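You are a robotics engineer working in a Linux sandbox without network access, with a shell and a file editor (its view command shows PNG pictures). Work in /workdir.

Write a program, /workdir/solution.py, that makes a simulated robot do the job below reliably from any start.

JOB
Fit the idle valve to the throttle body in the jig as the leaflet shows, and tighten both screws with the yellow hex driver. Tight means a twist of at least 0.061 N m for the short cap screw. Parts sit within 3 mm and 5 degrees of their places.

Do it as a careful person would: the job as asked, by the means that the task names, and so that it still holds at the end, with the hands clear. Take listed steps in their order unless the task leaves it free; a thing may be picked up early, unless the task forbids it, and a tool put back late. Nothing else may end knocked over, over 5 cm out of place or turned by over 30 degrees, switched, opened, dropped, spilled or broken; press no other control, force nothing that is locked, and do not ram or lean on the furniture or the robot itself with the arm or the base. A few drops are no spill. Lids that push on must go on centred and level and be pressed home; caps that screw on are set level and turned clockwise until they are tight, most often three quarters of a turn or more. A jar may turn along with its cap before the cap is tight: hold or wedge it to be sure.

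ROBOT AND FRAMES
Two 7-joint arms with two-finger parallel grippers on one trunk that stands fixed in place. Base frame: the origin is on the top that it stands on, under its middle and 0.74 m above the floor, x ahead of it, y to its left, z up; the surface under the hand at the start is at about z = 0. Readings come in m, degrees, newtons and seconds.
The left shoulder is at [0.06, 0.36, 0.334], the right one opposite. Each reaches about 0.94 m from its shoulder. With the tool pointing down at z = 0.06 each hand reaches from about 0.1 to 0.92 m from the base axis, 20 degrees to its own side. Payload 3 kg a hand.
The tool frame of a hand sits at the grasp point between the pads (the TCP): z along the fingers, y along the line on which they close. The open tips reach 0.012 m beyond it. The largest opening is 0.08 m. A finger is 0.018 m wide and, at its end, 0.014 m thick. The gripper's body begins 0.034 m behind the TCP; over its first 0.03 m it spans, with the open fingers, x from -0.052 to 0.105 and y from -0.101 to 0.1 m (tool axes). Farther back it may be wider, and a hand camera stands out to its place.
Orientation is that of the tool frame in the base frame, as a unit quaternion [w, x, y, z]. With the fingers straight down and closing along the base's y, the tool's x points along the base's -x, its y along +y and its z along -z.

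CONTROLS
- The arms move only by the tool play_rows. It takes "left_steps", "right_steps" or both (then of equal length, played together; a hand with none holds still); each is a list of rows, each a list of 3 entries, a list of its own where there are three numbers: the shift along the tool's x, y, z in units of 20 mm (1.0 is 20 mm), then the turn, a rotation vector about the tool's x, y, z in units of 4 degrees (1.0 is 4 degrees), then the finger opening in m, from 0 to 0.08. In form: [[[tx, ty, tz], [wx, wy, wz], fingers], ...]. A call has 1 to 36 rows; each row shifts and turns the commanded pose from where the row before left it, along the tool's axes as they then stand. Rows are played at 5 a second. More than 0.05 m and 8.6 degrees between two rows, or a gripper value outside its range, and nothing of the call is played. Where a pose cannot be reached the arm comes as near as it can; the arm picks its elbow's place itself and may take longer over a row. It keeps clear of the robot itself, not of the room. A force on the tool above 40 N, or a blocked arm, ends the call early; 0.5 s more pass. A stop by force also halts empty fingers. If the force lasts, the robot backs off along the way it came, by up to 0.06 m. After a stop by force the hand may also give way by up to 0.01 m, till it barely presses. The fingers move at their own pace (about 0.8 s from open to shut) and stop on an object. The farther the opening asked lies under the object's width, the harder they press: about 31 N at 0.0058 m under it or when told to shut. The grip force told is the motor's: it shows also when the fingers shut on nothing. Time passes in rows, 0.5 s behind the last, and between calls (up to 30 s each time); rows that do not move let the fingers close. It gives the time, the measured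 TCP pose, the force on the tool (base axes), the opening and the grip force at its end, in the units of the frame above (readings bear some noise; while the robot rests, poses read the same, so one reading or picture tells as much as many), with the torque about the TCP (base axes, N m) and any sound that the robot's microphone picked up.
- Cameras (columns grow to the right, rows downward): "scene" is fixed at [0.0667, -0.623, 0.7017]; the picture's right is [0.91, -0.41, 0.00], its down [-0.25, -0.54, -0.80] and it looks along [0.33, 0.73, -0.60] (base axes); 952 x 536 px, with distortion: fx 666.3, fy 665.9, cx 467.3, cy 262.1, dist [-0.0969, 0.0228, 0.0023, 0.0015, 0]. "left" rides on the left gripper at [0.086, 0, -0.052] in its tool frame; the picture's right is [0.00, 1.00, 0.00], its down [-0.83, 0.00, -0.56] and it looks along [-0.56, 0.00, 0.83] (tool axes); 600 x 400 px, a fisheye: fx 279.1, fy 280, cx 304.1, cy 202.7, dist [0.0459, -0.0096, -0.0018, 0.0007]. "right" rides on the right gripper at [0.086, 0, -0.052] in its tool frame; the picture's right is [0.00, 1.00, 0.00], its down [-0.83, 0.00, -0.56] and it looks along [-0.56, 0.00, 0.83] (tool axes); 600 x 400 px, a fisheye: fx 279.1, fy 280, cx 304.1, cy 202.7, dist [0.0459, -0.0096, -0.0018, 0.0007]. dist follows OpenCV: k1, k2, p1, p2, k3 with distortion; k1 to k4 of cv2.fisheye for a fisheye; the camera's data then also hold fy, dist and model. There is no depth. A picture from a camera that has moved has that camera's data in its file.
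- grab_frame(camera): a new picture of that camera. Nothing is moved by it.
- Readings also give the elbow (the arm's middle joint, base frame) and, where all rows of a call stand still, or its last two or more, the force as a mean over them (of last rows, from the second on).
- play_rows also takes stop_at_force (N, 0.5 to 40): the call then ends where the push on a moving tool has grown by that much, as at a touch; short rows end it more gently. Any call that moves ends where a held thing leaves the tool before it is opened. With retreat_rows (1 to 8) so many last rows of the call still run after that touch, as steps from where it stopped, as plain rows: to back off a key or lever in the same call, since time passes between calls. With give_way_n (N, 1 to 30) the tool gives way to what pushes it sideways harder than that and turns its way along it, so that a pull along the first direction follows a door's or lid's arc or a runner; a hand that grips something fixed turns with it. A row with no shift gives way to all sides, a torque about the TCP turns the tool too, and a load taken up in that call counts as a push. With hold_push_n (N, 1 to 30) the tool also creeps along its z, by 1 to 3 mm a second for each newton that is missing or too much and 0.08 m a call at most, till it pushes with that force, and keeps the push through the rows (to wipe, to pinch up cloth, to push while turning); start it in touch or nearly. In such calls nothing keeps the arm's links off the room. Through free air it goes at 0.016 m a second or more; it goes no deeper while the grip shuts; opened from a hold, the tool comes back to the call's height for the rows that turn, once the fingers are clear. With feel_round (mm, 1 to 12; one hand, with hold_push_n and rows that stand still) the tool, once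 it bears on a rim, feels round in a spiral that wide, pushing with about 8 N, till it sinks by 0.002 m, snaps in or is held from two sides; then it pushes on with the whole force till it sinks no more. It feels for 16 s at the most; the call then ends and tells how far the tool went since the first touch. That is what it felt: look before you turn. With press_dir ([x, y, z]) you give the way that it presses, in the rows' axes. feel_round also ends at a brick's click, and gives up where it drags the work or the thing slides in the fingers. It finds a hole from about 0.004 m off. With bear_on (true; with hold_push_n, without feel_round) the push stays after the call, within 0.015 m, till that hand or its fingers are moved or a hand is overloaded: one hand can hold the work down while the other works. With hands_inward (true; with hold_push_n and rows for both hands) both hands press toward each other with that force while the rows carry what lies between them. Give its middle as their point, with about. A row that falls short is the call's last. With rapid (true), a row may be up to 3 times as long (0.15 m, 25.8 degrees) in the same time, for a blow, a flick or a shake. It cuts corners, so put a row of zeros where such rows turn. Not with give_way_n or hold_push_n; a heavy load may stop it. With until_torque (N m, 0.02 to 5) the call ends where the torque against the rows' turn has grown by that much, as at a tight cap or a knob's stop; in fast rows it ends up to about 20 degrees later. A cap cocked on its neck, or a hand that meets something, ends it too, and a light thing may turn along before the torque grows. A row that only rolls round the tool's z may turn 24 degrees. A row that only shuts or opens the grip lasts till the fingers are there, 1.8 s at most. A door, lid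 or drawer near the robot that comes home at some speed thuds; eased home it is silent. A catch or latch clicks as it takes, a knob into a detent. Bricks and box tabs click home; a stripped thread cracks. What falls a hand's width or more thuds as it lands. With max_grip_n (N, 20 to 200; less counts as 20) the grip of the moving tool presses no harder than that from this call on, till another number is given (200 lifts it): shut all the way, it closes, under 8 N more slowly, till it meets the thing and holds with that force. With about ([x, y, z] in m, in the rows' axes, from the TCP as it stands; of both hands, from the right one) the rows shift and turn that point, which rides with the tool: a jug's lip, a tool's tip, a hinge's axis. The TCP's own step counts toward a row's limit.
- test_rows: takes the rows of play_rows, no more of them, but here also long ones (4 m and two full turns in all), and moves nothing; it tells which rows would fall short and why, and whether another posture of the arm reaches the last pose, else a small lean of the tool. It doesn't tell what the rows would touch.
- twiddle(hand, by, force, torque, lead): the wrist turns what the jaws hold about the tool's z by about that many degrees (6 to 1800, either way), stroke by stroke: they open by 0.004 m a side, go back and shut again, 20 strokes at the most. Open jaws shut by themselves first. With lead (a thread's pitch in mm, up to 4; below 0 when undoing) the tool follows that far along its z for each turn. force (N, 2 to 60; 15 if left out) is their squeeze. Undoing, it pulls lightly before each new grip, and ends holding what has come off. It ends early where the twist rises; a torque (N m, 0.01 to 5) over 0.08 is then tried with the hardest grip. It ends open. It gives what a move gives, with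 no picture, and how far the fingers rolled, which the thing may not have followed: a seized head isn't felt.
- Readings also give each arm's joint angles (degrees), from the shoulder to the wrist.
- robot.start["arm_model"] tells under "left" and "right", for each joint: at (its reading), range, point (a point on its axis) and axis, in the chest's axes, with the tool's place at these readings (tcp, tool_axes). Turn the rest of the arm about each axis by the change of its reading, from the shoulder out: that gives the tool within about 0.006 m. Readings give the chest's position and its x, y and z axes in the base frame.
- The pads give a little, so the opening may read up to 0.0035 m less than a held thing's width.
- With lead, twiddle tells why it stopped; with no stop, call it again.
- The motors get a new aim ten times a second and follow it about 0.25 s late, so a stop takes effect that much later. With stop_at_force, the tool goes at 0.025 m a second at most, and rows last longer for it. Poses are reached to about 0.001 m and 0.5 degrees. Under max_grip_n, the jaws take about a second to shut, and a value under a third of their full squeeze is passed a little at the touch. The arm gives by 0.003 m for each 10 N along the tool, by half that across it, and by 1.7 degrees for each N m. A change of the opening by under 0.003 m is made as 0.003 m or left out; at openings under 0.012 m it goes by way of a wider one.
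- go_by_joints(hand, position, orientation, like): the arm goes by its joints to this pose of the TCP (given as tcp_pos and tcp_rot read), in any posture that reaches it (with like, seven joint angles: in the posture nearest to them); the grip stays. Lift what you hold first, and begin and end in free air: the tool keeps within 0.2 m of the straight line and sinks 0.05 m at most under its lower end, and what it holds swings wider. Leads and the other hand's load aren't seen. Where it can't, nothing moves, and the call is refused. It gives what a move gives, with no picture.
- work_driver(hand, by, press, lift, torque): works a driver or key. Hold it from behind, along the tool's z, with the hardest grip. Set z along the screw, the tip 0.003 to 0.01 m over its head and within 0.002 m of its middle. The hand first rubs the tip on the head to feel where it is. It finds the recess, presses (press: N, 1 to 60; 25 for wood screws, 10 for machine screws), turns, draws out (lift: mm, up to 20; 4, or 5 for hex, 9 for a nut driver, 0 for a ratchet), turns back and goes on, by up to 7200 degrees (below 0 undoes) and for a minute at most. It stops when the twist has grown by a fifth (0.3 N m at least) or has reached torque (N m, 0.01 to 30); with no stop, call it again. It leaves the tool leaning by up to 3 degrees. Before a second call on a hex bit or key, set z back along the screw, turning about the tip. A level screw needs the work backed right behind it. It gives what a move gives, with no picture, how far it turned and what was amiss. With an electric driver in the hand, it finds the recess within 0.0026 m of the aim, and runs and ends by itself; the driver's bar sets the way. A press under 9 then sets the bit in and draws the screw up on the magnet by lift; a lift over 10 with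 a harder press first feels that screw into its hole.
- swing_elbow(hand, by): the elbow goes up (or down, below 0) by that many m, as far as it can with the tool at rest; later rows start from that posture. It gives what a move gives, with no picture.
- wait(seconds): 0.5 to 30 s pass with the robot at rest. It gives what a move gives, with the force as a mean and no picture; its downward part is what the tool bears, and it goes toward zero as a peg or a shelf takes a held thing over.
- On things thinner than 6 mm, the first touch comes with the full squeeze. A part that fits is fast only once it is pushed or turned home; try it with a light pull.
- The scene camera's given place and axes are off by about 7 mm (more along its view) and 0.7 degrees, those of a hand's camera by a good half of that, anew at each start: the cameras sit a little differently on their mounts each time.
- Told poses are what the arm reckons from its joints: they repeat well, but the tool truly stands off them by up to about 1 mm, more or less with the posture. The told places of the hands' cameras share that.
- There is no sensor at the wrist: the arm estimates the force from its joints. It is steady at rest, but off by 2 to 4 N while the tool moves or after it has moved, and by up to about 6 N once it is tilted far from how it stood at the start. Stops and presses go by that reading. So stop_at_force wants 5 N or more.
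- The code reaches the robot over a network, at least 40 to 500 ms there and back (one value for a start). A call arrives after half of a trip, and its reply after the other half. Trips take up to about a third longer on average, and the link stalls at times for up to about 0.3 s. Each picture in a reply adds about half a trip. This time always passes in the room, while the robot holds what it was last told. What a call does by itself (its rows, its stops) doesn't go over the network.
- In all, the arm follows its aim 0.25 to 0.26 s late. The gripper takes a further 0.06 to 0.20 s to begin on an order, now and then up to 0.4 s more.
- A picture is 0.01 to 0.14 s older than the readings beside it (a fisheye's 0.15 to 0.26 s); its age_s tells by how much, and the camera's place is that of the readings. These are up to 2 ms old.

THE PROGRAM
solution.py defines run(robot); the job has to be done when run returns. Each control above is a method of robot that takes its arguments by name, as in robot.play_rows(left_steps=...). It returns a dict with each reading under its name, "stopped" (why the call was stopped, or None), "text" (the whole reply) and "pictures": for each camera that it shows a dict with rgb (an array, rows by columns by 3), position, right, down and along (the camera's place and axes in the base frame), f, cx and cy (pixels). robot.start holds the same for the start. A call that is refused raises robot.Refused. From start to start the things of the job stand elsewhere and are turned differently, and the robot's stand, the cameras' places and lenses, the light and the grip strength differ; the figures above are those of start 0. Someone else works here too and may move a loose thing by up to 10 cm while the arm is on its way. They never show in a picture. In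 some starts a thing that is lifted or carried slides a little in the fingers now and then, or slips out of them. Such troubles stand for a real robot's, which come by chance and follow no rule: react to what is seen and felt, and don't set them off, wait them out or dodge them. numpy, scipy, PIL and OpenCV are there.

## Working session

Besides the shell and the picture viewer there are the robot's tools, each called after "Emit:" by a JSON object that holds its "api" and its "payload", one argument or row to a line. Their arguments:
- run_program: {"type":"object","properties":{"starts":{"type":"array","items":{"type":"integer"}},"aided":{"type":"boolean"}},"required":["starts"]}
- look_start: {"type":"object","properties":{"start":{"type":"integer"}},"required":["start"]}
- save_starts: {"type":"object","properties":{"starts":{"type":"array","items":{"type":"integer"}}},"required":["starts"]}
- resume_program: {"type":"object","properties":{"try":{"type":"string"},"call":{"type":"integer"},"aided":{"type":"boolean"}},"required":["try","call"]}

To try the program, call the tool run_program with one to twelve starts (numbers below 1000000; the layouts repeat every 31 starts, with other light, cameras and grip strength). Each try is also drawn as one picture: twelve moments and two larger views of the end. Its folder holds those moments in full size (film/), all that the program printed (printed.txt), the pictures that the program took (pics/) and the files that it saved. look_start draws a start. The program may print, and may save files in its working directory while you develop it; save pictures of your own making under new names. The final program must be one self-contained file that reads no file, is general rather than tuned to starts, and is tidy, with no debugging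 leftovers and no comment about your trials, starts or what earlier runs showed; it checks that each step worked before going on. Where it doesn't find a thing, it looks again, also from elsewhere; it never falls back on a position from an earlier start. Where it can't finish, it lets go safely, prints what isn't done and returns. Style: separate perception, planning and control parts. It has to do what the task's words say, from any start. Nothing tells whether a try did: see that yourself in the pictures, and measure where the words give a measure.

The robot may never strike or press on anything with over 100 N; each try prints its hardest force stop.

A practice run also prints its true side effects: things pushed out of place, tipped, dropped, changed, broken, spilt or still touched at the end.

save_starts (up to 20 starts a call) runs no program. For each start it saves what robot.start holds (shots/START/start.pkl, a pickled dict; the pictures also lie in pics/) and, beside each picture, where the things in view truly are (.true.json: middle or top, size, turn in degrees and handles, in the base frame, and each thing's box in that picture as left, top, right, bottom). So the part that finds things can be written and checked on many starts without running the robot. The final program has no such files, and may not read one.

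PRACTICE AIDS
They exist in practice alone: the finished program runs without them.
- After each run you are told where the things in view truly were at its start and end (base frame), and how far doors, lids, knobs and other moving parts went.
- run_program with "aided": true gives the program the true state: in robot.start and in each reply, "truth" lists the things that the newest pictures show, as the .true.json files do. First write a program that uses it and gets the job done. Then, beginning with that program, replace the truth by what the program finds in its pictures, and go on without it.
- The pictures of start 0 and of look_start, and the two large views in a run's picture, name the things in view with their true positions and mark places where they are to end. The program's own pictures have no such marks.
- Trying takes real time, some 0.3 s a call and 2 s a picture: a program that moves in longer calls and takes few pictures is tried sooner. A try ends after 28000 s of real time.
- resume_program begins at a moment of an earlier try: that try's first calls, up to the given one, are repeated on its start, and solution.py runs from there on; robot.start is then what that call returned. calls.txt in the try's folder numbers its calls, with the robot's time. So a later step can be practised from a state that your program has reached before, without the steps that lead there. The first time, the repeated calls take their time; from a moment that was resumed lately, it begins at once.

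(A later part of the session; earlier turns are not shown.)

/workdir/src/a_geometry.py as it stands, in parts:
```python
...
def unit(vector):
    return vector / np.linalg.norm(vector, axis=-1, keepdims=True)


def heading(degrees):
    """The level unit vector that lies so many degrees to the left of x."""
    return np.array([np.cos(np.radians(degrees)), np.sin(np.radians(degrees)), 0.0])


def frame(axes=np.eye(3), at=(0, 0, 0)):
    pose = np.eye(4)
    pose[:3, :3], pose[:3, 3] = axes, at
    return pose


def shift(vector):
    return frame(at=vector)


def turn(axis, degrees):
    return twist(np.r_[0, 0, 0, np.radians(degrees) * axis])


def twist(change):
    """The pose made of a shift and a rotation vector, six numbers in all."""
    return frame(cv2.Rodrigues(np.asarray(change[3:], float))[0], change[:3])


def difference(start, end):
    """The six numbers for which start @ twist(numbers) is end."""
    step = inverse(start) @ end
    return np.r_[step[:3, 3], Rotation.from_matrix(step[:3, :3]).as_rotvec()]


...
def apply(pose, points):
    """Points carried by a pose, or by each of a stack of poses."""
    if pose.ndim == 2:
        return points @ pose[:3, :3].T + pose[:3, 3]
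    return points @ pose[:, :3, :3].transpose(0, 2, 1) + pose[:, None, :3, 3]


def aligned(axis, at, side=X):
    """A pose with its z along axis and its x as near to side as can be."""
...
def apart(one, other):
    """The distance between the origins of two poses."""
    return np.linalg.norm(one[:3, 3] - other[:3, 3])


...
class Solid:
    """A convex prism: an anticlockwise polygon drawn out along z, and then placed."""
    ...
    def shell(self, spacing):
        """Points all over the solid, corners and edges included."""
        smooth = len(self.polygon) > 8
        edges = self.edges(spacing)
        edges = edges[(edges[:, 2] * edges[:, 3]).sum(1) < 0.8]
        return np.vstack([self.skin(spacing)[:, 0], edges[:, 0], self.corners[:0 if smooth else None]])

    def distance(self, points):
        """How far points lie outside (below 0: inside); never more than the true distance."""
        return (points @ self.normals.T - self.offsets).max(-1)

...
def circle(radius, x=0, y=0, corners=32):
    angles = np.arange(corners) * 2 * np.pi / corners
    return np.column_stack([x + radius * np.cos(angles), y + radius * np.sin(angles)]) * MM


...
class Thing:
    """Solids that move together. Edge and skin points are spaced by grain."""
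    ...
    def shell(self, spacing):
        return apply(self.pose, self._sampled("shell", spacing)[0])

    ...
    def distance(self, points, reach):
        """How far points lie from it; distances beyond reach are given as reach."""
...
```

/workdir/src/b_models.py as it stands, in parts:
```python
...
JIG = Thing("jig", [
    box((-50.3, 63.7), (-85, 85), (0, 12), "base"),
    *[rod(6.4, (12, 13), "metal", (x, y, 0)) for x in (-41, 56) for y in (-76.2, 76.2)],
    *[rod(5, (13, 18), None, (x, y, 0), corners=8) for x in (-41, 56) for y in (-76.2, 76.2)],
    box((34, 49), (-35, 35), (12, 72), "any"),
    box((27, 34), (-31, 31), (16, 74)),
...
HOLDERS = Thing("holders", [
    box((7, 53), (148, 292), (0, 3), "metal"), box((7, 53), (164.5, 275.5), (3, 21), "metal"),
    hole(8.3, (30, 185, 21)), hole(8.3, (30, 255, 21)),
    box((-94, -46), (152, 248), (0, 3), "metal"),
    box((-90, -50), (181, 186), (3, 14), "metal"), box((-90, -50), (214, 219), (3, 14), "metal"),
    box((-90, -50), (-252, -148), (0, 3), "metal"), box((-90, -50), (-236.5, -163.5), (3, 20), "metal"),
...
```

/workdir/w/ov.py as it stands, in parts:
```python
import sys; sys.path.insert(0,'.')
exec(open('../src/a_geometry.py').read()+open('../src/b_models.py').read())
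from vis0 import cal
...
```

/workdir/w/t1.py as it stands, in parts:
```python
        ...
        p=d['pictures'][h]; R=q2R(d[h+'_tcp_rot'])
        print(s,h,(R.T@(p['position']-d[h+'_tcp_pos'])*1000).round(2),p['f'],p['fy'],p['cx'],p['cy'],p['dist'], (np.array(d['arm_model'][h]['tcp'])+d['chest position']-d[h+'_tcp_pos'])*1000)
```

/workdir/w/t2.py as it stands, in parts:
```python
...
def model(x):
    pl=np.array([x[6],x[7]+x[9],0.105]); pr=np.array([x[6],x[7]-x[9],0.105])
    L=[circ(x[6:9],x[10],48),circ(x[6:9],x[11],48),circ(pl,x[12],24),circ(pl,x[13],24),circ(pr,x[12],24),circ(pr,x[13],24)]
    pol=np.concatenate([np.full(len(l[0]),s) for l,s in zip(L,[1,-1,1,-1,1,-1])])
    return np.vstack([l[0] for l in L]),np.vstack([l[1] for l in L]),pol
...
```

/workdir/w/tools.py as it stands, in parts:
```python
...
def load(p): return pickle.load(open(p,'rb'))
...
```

View /workdir/w/a.jpg

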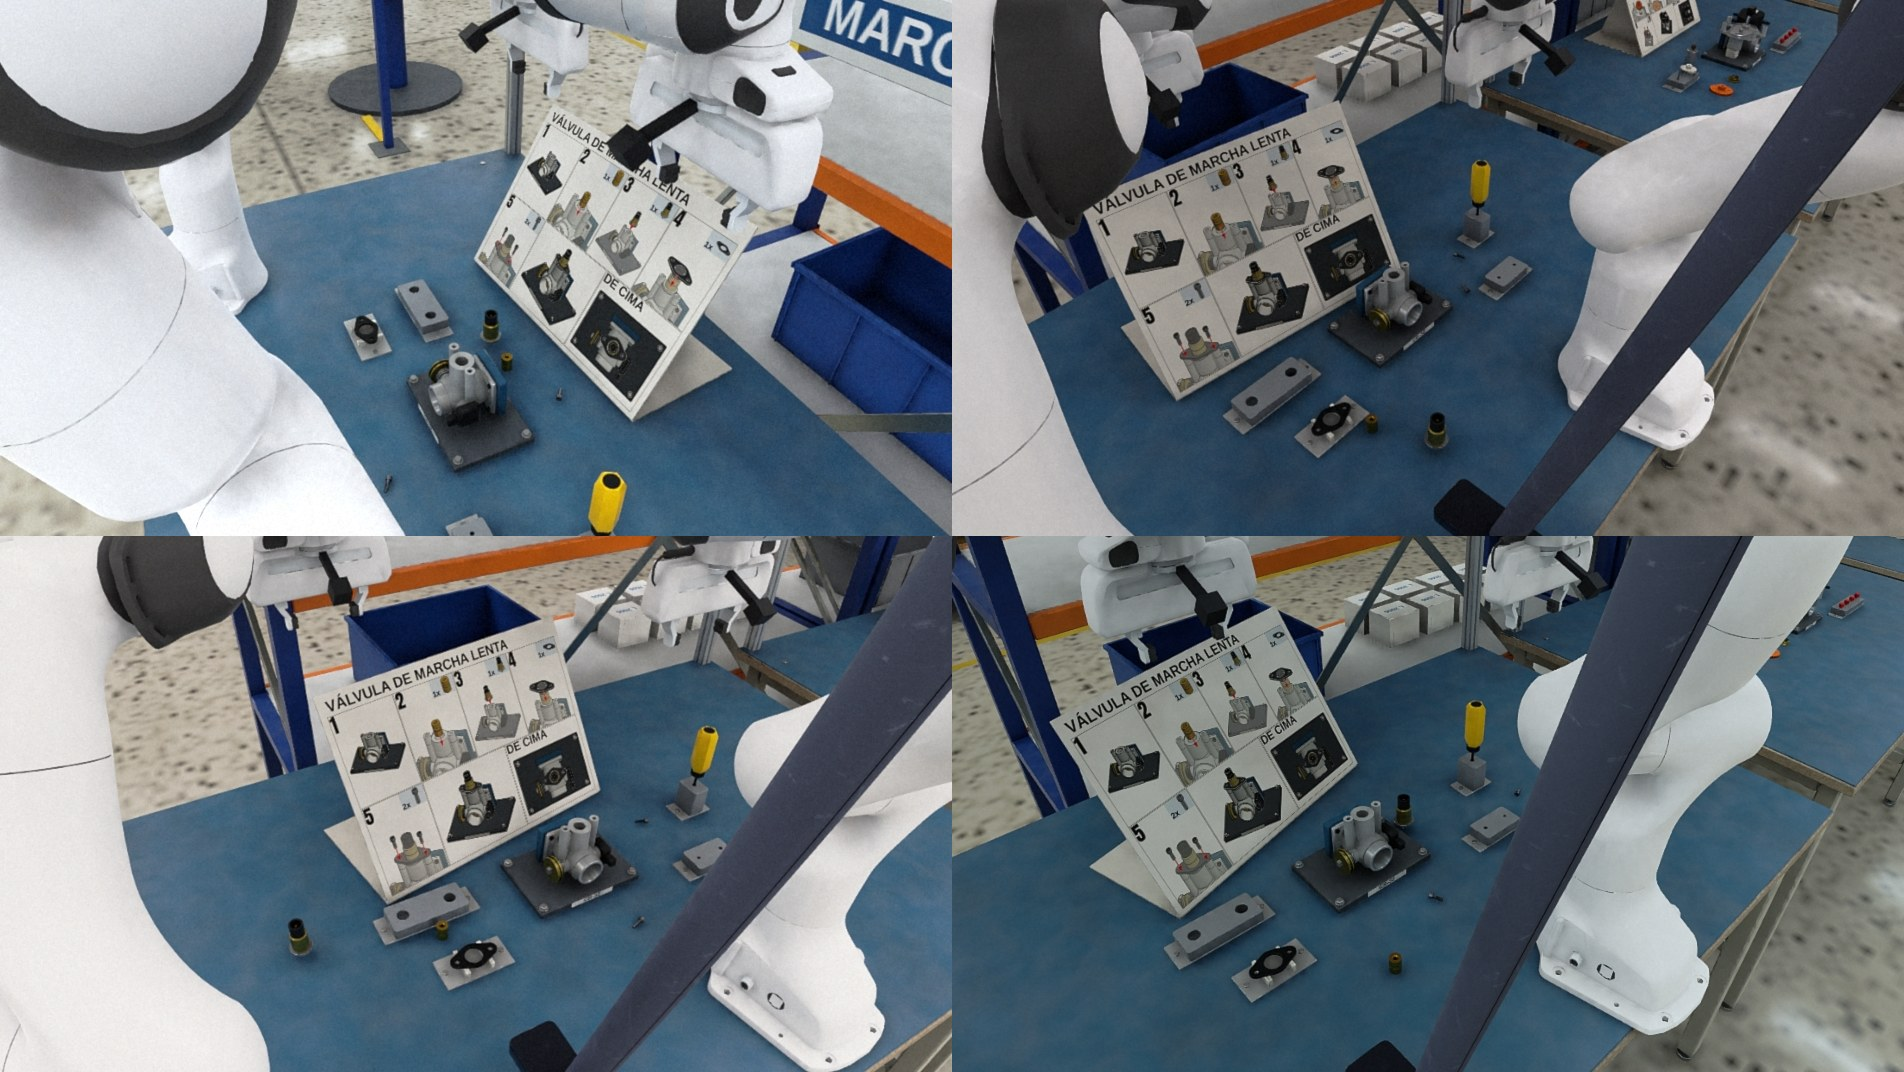

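```bash
cd /workdir/src && cat >> b_models.py <<'EOF'

# The leaflet leans back along its x from its lower edge, whose middle is its origin.
LEAFLET = Thing("leaflet", [Solid(np.array([[0, 0], [193, 0], [193, 265], [186, 265]]) * MM, -210 * MM, 210 * MM,
                                  "any", turn(X, 90))], 8 * MM)
TABLE = Thing("table", [box((-1500, 1500), (-1500, 1500), (-300, 0))])
MAST = Thing("mast", [rod(50, (0, 1000), corners=12), box((-90, 85), (-50, 50), (0, 30))])
LOW_AIR = Thing("low air", [box((100, 1000), (-900, 900), (0, 275))])

SIDES = ("left", "right")
CAMERA = aligned(np.array([-0.5627, 0, 0.8266]), (0.086, 0, -0.052), Y)
WIDE_OPEN = 0.08
PAD_END = 0.012
PALM = Thing("palm", [
    box((-22, 22), (-101, 101), (-60, -34)), box((-32, 32), (-101, 101), (-100, -55)),
    box((-52, -22), (-17, 17), (-85, -42)), box((67, 105), (-15, 15), (-81, -48)),
    box((30, 80), (-10, 10), (-105, -65)), rod(45, (-160, -100), corners=12),
    rod(30, (-147, -103), at=(42, 42, 0), corners=12),
])


@functools.lru_cache(maxsize=None)
def fingers(opening):
    half = opening / 2 / MM
    return Thing("fingers", [solid for way in (-1, 1) for solid in (
        box((-9, 9), (way * half, way * (half + 14)), (-7, PAD_END / MM)),
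        box((-10.5, 10.5), (way * (half + 4), way * (half + 19)), (-15, -7)),
        box((-10.5, 10.5), (way * (half + 4), way * (half + 26)), (-34, -15)))])


def limb(start, end, radius):
    """A stretch of an arm, with some room to spare at both ends."""
    length = np.linalg.norm(end - start)
    return Solid(circle(radius / MM, corners=12), -0.7 * radius, length + 0.7 * radius, None, aligned(end - start, start))


EOF
cat > d_planning.py <<'EOF'
# ======================================================================================
# Planning: postures, collision checks and routes
# ======================================================================================

ROOM = 0.03             # clearances beyond this count alike
TRAVEL_MARGIN = 0.015
LIMIT_MARGIN = np.radians(7)


class Chain:
    """The kinematics and the bulk of one arm. Postures are joint angles in radians."""

    EASY = np.radians([0, 10, 0, 120, 0, 65, -45])
    STRAIN = np.array([0.3, 0.6, 0.8, 0.2, 0.35, 0.4, 0.15])

    def __init__(self, model, chest):
        self.reference = np.radians(model["at"])
        self.low, self.high = np.radians(model["range"]).T + [[LIMIT_MARGIN], [-LIMIT_MARGIN]]
        self.points = apply(chest, np.array(model["point"]))
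        self.axes = unit(np.array(model["axis"]) @ chest[:3, :3].T)
        self.tool = chest @ frame(np.array(model["tool_axes"]).T, model["tcp"])
        self.generators = np.zeros((7, 4, 4))
        self.generators[:, :3, :3] = np.cross(np.eye(3), self.axes[:, None])
        self.generators[:, :3, 3] = np.cross(self.points, self.axes)
        self.limbs = self._limbs()
        shoulder = self.points[1]
        self.pedestal = Thing("pedestal", [limb(shoulder * [1, 1, 0], shoulder + 0.04 * Z, 0.11)])

    def _limbs(self):
        """Stretches of the arm: the joint that each rides on, its two ends and its radius."""
        shoulder, upper, elbow, wrist, flange = self.points[[1, 2, 3, 5, 6]]
        back = self.axes[4] * np.sign(self.axes[4] @ (elbow - wrist))
        knuckle = flange + self.axes[6] * (self.axes[6] @ (wrist - flange))
        return [(2, (shoulder + upper) / 2, upper, 0.07),
                (2, elbow - 0.05 * self.axes[3], elbow + 0.05 * self.axes[3], 0.07),
                (4, wrist + 0.384 * back, wrist + 0.2 * back, 0.065),
                (4, wrist + 0.2 * back, wrist + 0.08 * back, 0.08),
                (4, wrist - 0.07 * self.axes[5], wrist + 0.07 * self.axes[5], 0.06),
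                (5, wrist, knuckle + 0.03 * unit(knuckle - flange), 0.06),
                (5, knuckle, (knuckle + flange) / 2, 0.052)]

    def links(self, postures):
        """For each joint, how the link behind it has moved from the reference posture."""
        moved, links = np.eye(4), []
        for generator, change in zip(self.generators, (np.atleast_2d(postures) - self.reference).T):
            change = change[:, None, None]
            moved = moved @ (np.eye(4) + np.sin(change) * generator + (1 - np.cos(change)) * (generator @ generator))
            links.append(moved)
        return links

    def tools(self, postures):
        return self.links(postures)[-1] @ self.tool

    def spheres(self, postures):
        """Centres (postures by spheres by 3) and radii of spheres that cover the arm."""
        links, shares = self.links(postures), np.linspace(0, 1, 4)[:, None]
        centres = [apply(links[joint], start + shares * (end - start)) for joint, start, end, _ in self.limbs]
        return np.concatenate(centres, 1), np.repeat([radius for *_, radius in self.limbs], len(shares))

    def body(self, posture):
        links = self.links(posture)
        return Thing("arm", [limb(*apply(links[joint][0], np.array([start, end])), radius)
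                             for joint, start, end, radius in self.limbs])

    def solve(self, goals, seeds, rounds=40):
        """Postures near the seeds that reach the goals, and which of them do."""
        postures = seeds.copy()
        for step in range(rounds):
            links = self.links(postures)
            tools = links[-1] @ self.tool
            spin = np.cross(tools[:, :3, :3], goals[:, :3, :3], axis=1).sum(2) / 2
            size = np.linalg.norm(spin, axis=1, keepdims=True) + 1e-12
            cosine = ((tools[:, :3, :3] * goals[:, :3, :3]).sum((1, 2))[:, None] - 1) / 2
            error = np.hstack([goals[:, :3, 3] - tools[:, :3, 3], 0.3 * spin / size * np.arctan2(size, cosine)])
            axes = np.stack([link[:, :3, :3] @ axis for link, axis in zip(links, self.axes)], 1)
            points = np.concatenate([apply(link, point[None]) for link, point in zip(links, self.points)], 1)
            jacobian = np.concatenate([np.cross(axes, tools[:, None, :3, 3] - points), 0.3 * axes], 2)
            ease = np.clip(np.minimum(postures - self.low, self.high - postures) / 0.3, 0.05, 1)[:, :, None]
            pull = (0.15 if step < rounds - 10 else 0) * (seeds - postures)[:, :, None]
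            forward = jacobian.transpose(0, 2, 1)
            effort = np.linalg.solve(forward @ (ease * jacobian) + 3e-4 * np.eye(6), error[:, :, None] - forward @ pull)
            change = (pull + ease * jacobian @ effort)[:, :, 0]
            change /= np.maximum(1, np.abs(change).max(1, keepdims=True) / 0.35)
            postures = np.clip(postures + change, self.low, self.high)
        return postures, (np.linalg.norm(error, axis=1) < MM) & (postures[:, 3] > np.radians(35))

    def seeds(self, goal):
        """Postures to start from, with the elbow and the hand turned in different ways."""
        outward = apply(goal, -0.2 * Z) - self.points[0]
        seeds = []
        for swing, roll in itertools.product((-55, 0, 55), (-105, 0, 105)):
            seed = self.EASY + np.radians([0, 0, swing, 0, 0, 0, roll])
            seed[0] = self.axes[0, 2] * np.arctan2(outward[1], outward[0]) - 0.8 * seed[2]
            seeds.append(seed)
        return seeds

    def strain(self, postures):
        spare = np.minimum(postures - self.low, self.high - postures)
        return ((postures - self.EASY) ** 2 @ self.STRAIN) + np.exp(-spare / 0.12).sum(-1)


@dataclass
class Hand:
    """What the planner has to know of an arm: its posture, its opening and what it holds."""
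    side: str
    posture: np.ndarray
    opening: float
    load: Thing = None      # placed in the tool's frame


class Planner:
    def __init__(self, start):
        chest = frame(np.array(start["chest axes"]).T, start["chest position"])
        self.chains = {side: Chain(start["arm_model"][side], chest) for side in SIDES}
        self.random = np.random.default_rng(0)

    def bulk(self, hand):
        """An arm as things in the room."""
        chain = self.chains[hand.side]
        tool = chain.tools(hand.posture)[0]
        things = [chain.body(hand.posture), PALM.at(tool), fingers(round(hand.opening, 3)).at(tool)]
        return things + ([hand.load.at(tool @ hand.load.pose)] if hand.load else [])

    @staticmethod
    def _gap(points, radii, things):
        """For each row of points, the least room between the spheres round them and the things."""
        flat, radii = points.reshape(-1, 3), np.broadcast_to(radii, points.shape[:2])
        gaps = np.min([thing.distance(flat, ROOM + radii.max()) for thing in things], 0)
        return np.minimum((gaps.reshape(radii.shape) - radii).min(1), ROOM)

    def hand_room(self, poses, opening, things, load=None, fine=True):
        """The clearance of a hand at each pose. The palm counts as 3 mm larger than it is."""
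        parts = [(fingers(round(opening, 3)).shell((4 if fine else 12) * MM), 0),
                 (PALM.shell((11 if fine else 22) * MM), 3 * MM)]
        if load:
            parts.append((load.shell(8 * MM), 0))
        points = np.vstack([points for points, _ in parts])
        radii = np.concatenate([np.full(len(points), radius) for points, radius in parts])
        poses = np.asarray(poses)
        return np.concatenate([self._gap(apply(poses[k:k + 100], points), radii, things)
                               for k in range(0, len(poses), 100)])

    def arm_room(self, side, postures, things):
        chain = self.chains[side]
        centres, radii = chain.spheres(postures)
        return np.minimum(self._gap(centres, radii, [thing for thing in things if thing is not chain.pedestal]),
                          self._gap(centres[:, 12:], radii[12:], [chain.pedestal]))

    def postures(self, hand, stages, things, allowed=None):
        """For each list of poses, the best posture at the first one from which the arm gets to all.

        Gives the postures and their costs, which are infinite where there is none.
        """
        chain, stages = self.chains[hand.side], np.asarray(stages)
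        seeds = np.array([chain.seeds(poses[0]) + [hand.posture] for poses in stages])
        goals = np.repeat(stages, seeds.shape[1], axis=0)
        first, good = chain.solve(goals[:, 0], seeds.reshape(-1, 7))
        if allowed:
            good &= allowed(first)
        costs = 0.3 * np.abs(first - hand.posture).max(1)
        postures = first.copy()
        for stage in range(stages.shape[1]):
            alive = np.flatnonzero(good)
            if not len(alive):
                break
            if stage:
                postures[alive], good[alive] = chain.solve(goals[alive, stage], postures[alive], rounds=14)
            room = self.arm_room(hand.side, postures[alive], things)
            good[alive] &= room > 0
            costs[alive] += (chain.strain(postures[alive]) + 1 - room / ROOM) / stages.shape[1]
        costs = np.where(good, costs, np.inf).reshape(len(stages), -1)
        return first.reshape(seeds.shape)[np.arange(len(stages)), costs.argmin(1)], costs.min(1)

    def route(self, hand, goal, things):
        """Postures that lead to the goal with straight, free joint moves between them, or None."""
        chain, start = self.chains[hand.side], hand.posture

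        def room(postures):
            return np.minimum(self.hand_room(chain.tools(postures), hand.opening, things, hand.load, fine=False),
                              self.arm_room(hand.side, postures, things) + TRAVEL_MARGIN / 2)

        ends = np.array([start, goal])
        room_at_ends = room(ends) - 2 * MM

        def free(one, other):
            path = np.linspace(one, other, 2 + int(np.abs(other - one).max() / np.radians(1.5)))
            wanted = (room_at_ends + 0.03 * np.abs(path[:, None] - ends).max(2)).min(1).clip(None, TRAVEL_MARGIN)
            return all((room(path[part]) >= wanted[part]).all() for part in (slice(None, None, 6), slice(None)))

        if free(start, goal):
            return [goal]
        trees = [[[start]], [[goal]]]
        for attempt in range(400):
            grown, other = trees[attempt % 2], trees[1 - attempt % 2]
            sample = start + self.random.random() * (goal - start) + self.random.normal(0, 0.25 + attempt / 400, 7)
            branch = min(grown, key=lambda path: np.linalg.norm(path[-1] - sample))
            step = sample - branch[-1]
            node = np.clip(branch[-1] + step * min(1, 0.8 / np.abs(step).max()), chain.low, chain.high)
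            if not free(branch[-1], node):
                continue
            grown.append(branch + [node])
            twig = min(other, key=lambda path: np.linalg.norm(path[-1] - node))
            if free(node, twig[-1]):
                path = grown[-1] + twig[::-1]
                return self._shortened(path[::-1] if attempt % 2 else path, free)[1:]
        return None

    @staticmethod
    def _shortened(path, free):
        kept, place = [path[0]], 0
        while place < len(path) - 1:
            place = next(k for k in range(len(path) - 1, place, -1) if k == place + 1 or free(path[place], path[k]))
            kept.append(path[place])
        return kept

    def hops(self, side, start, route):
        """A route cut into joint moves in which the tool keeps close to a straight line."""
        chain, hops = self.chains[side], []
        for one, other in zip([start] + route, route):
            for count in range(1, 9):
                path = np.linspace(one, other, 2 * count + 1)
                places = chain.tools(path)[:, :3, 3]
                if np.linalg.norm(places[1::2] - (places[:-1:2] + places[2::2]) / 2, axis=1).max() < 0.04:
                    break
            hops += list(path[2::2])
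        return hops


EOF
cat > e_control.py <<'EOF'
# ======================================================================================
# Control
# ======================================================================================

class Setback(Exception):
    """A step did not go as planned. It may be tried again."""


class Slipped(Setback):
    """The held thing has left the fingers."""


class Link:
    """The line to the robot. It keeps the newest readings."""

    def __init__(self, robot):
        self.robot, self.readings = robot, robot.start

    def call(self, control, **arguments):
        try:
            self.readings = getattr(self.robot, control)(**arguments)
        except self.robot.Refused as refusal:
            raise Setback(f"{control} was refused: {refusal}") from refusal
        return self.readings["stopped"] or ""

    def picture(self, camera):
        return self.robot.grab_frame(camera=camera)["pictures"][camera]


class Arm:
    """Moves one arm. Small steps vanish in the readings' noise, so it keeps the commanded pose itself."""

    ROWS_PER_CALL = 36

    def __init__(self, link, side):
        self.link, self.side = link, side
        self.aim = self.pose
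        self.opening = min(self.gap, WIDE_OPEN)
        self.load = None

    def _reading(self, name):
        return np.array(self.link.readings[f"{self.side}_{name}"])

    @property
    def pose(self):
        return frame(Rotation.from_quat(np.roll(self._reading("tcp_rot"), -1)).as_matrix(), self._reading("tcp_pos"))

    @property
    def gap(self):
        return float(self._reading("finger_gap"))

    @property
    def twisting(self):
        """The torque that resists a clockwise turn about the tool's z."""
        return -self._reading("wrist_torque") @ self.pose[:3, 2]

    @property
    def hand(self):
        return Hand(self.side, np.radians(self._reading("joint angles")), self.gap, self.load)

    def _judge(self, stopped):
        """Raise for the stops that were not asked for."""
        if "left the tool" in stopped:
            self.aim, self.load = self.pose, None
            raise Slipped("it slipped out of the fingers")
        if stopped and "asked" not in stopped:
            self.aim = self.pose
            raise Setback(stopped)

    def hop(self, pose, posture):
        """Go to a pose by a straight joint move."""
        stopped = self.link.call("go_by_joints", hand=self.side, position=pose[:3, 3].tolist(),
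                                 orientation=np.roll(Rotation.from_matrix(pose[:3, :3]).as_quat(), 1).tolist(),
                                 like=np.degrees(posture).tolist())
        self.aim = pose
        self._judge(stopped)

    def _row(self, goal):
        """The row that takes the aim to goal, rounded as the robot rounds it."""
        change = difference(self.aim, goal)
        move, spin = np.round(change[:3], 4), np.round(np.degrees(change[3:]), 2)
        self.aim = self.aim @ twist(np.r_[move, np.radians(spin)])
        return [(move / 0.02).tolist(), (spin / 4).tolist(), self.opening]

    def _rows(self, goal, pace):
        start = self.aim
        change = difference(start, goal)
        count = int(max(np.linalg.norm(change[:3]) / pace, np.degrees(np.linalg.norm(change[3:])) / 6)) + 1
        return [self._row(start @ twist(change * k / count)) for k in range(1, count + 1)]

    def _pause(self, rows):
        return [[[0, 0, 0], [0, 0, 0], self.opening]] * rows

    def _play(self, rows, **options):
        for first in range(0, len(rows), self.ROWS_PER_CALL):
            steps = {f"{self.side}_steps": rows[first:first + self.ROWS_PER_CALL]}
            stopped = self.link.call("play_rows", **steps, **options)
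            self._judge(stopped)
            if stopped:
                return True
        return False

    def _check_arrival(self):
        if apart(self.pose, self.aim) > 6 * MM:
            self.aim = self.pose
            raise Setback(f"the {self.side} hand fell short of its aim")

    def move(self, *poses, pace=0.015):
        """Go through the poses in straight lines, by so many metres a row, and come to rest."""
        self._play([row for pose in poses for row in self._rows(pose, pace) + self._pause(1)])
        self._check_arrival()

    def feel(self, goal, force=6, pace=MM):
        """Go slowly toward goal till something is met. Gives the distance that was left."""
        start = self.aim
        way = unit(goal[:3, 3] - start[:3, 3])
        if self._play(self._rows(goal, pace) + self._pause(1), stop_at_force=force):
            self.aim = shift(way * (way @ (self.pose[:3, 3] - start[:3, 3]))) @ start
        return way @ (goal[:3, 3] - self.pose[:3, 3])

    def grip(self, opening):
        self.opening = float(opening)
        self._play(self._pause(1))

    def roll(self, degrees, pace=24, **options):
        """Turn about the tool's z, clockwise as seen from behind. Tells whether a torque ended it."""
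        start, count = self.aim, int(abs(degrees) / (pace - 0.1)) + 1
        rows = [self._row(start @ turn(Z, degrees * k / count)) for k in range(1, count + 1)]
        stopped = self._play(rows, **options)
        if stopped:
            self.aim = self.pose
        elif options:
            self.aim = self.aim @ shift(difference(self.aim, self.pose)[2] * Z)
        return stopped


EOF
cd .. && cat > w/tp.py <<'EOF'
import time,pickle
exec(''.join(open(f'/workdir/src/{f}.py').read() for f in ('a_geometry','b_models','d_planning','e_control')))
np.set_printoptions(precision=3,suppress=True,linewidth=200)
s=pickle.load(open('/workdir/shots/5/start.pkl','rb'))
P=Planner(s); B=shift([0.31,-0.075,0])
things=[TABLE,MAST,JIG.at(B),HOLDERS.at(B),LEAFLET.at(shift([0.45,0,0]))]+[c.pedestal for c in P.chains.values()]
rng=np.random.default_rng(0)
for side in SIDES:
    c=P.chains[side]; h=Hand(side,np.radians(s[side+'_joint angles']),0.03)
    print(c.tools(h.posture)[0], s[side+'_tcp_pos'], apply(c.links(h.posture)[2][0],c.points[3]), s[side+'_elbow'])
    goals=[]
    for lean in (0,30,55,80):
        G=[aligned(-(np.cos(np.radians(lean))*Z+np.sin(np.radians(lean))*heading(a)),[0.31,-0.075,0.17],f*(heading(a)-0.0*Z if lean<45 else -Z)) for a in range(0,360,30) for f in (1,-1)]
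        t=time.time(); q,cost=P.postures(h,np.array(G)[:,None],things); t1=time.time()-t
        # brute force
        seeds=rng.uniform(c.low,c.high,(len(G)*60,7)); Q,ok=c.solve(np.repeat(G,60,0),seeds,60); ok&=P.arm_room(side,Q,things)>0
        st=np.where(ok,c.strain(Q),np.inf).reshape(len(G),60).min(1)
        print(side,lean,round(t1,2),'\n',cost.round(1),'\n',st.round(1))
    t=time.time(); print(P.hand_room(G*10,0.03,things)[:24],time.time()-t)
    t=time.time(); r=P.route(h,q[np.argmin(cost)],things); print(np.degrees(r).round(),time.time()-t,len(P.hops(side,h.posture,r)))
print(len(PALM.shell(0.011)),len(PALM.shell(0.022)),len(fingers(0.03).shell(0.004)),len(fingers(0.03).shell(0.012)))
EOF
python3 w/tp.py
```

```text
[[-1.     0.     0.001  0.482]
 [ 0.     1.    -0.001  0.054]
 [-0.001 -0.001 -1.     0.377]
 [ 0.     0.     0.     1.   ]] [0.4821, 0.0543, 0.376] [0.097 0.33  0.657] [0.0972, 0.3299, 0.6571]
left 0 0.03 
 [1.4 1.1 1.1 1.6 0.9 4.1 0.7 3.6 0.6 2.4 0.8 1.9 1.1 1.4 1.6 1.1 4.1 0.9 3.6 0.7 2.4 0.6 1.9 0.8] 
 [0.6 1.  0.5 1.3 0.4 3.7 0.4 2.4 0.5 1.2 0.7 0.8 0.9 0.6 1.3 0.5 3.7 0.4 2.4 0.4 1.5 0.5 0.9 0.6]
left 30 0.03 
 [1.6 0.7 1.5 1.  1.7 1.6 2.1 2.4 1.8 2.7 2.7 2.  3.5 1.4 inf 1.  4.4 0.8 2.8 0.7 2.2 0.6 1.8 0.6] 
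 [0.7 0.6 0.7 1.  0.9 1.3 1.4 2.1 1.4 1.8 2.4 1.3 3.2 0.8 inf 0.6 3.2 0.4 1.6 0.4 1.1 0.4 0.8 0.5]
left 55 0.03 
 [1.8 0.8 1.8 1.1 2.3 1.7 3.6 3.  7.  6.  7.5 2.9 inf 1.9 inf 1.3 4.3 1.3 3.1 1.1 2.6 1.1 2.1 1. ] 
 [0.9 0.7 0.9 0.8 1.4 1.3 2.6 2.8 6.2 5.2 6.4 2.1 inf 1.3 inf 0.8 2.9 0.8 1.9 0.8 1.6 0.9 1.1 0.8]
left 80 0.03 
 [inf inf 2.7 1.9 2.7 1.8 4.  3.  inf inf 5.9 4.1 inf inf inf 2.4 inf inf 4.3 2.5 3.6 2.2 3.4 2.4] 
 [inf inf 1.1 0.9 1.6 1.3 2.9 2.4 inf inf 3.8 2.5 inf inf inf 1.2 inf inf 2.9 1.6 2.5 1.8 1.7 1.5]
[0.012 0.03  0.004 0.028 0.01  0.02  0.014 0.018 0.011 0.02  0.019 0.028 0.02  0.03  0.017 0.028 0.014 0.02  0.019 0.018 0.01  0.02  0.003 0.028] 0.15647363662719727
[[ 25.  19.  14. 139.  92.  73.  23.]] 0.016692399978637695 2
[[-1.    -0.002  0.     0.523]
 [-0.002  1.    -0.001 -0.352]
 [-0.    -0.001 -1.     0.331]
 [ 0.     0.     0.     1.   ]] [0.5226, -0.3516, 0.3314] [ 0.062 -0.359  0.661] [0.061, -0.3601, 0.661]
right 0 0.03 
 [2.4 1.9 2.8 1.6 3.5 1.5 4.2 1.5 3.1 1.7 2.3 2.  1.9 2.4 1.6 2.8 1.5 3.5 1.5 4.2 1.7 3.1 2.  2.3] 
 [1.2 1.3 1.5 1.  2.1 0.9 3.7 0.8 2.8 0.9 1.5 1.  1.2 1.2 1.  1.5 0.9 2.1 0.8 3.7 0.9 2.1 1.3 1.5]
right 30 0.03 
 [1.6 0.6 1.8 0.5 2.2 0.5 3.5 0.5 5.5 0.8 4.1 1.8 5.2 3.  4.2 3.8 4.1 4.5 3.6 3.9 2.5 2.3 1.6 1. ] 
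 [0.8 0.5 0.9 0.3 1.2 0.3 2.4 0.4 4.5 0.5 3.4 1.  3.6 1.8 3.9 2.4 2.8 3.2 2.2 2.5 1.3 1.5 0.9 0.9]
right 55 0.03 
 [ 1.6  0.6  1.8  0.6  2.2  0.6  2.7  0.7  3.9  0.9  inf  1.4  inf  inf  7.2  inf  inf  inf  inf 13.1  2.3  1.6  1.7  0.9] 
 [0.8 0.4 1.  0.4 1.2 0.4 1.7 0.5 2.8 0.6 inf 1.  inf 3.4 8.1 4.3 inf 7.5 4.4 4.9 1.4 1.2 0.9 0.6]
right 80 0.03 
 [inf inf 2.8 1.7 2.5 1.1 2.9 1.1 3.3 1.2 4.8 2.5 inf inf inf inf inf inf 4.5 3.6 2.3 1.4 2.5 1.6] 
 [inf inf 1.3 0.8 1.6 0.8 1.9 0.9 2.3 0.9 2.9 1.2 inf inf inf inf inf inf 3.1 2.6 1.5 1.  1.  0.6]
[0.012 0.03  0.004 0.028 0.01  0.02  0.014 0.018 0.011 0.02  0.019 0.028 0.02  0.03  0.017 0.028 0.014 0.02  0.019 0.018 0.01  0.02  0.003 0.028] 0.09480977058410645
[[ 52.  33.  13. 112. -31. 114. -11.]] 0.011039257049560547 2
1619 618 1166 360
```

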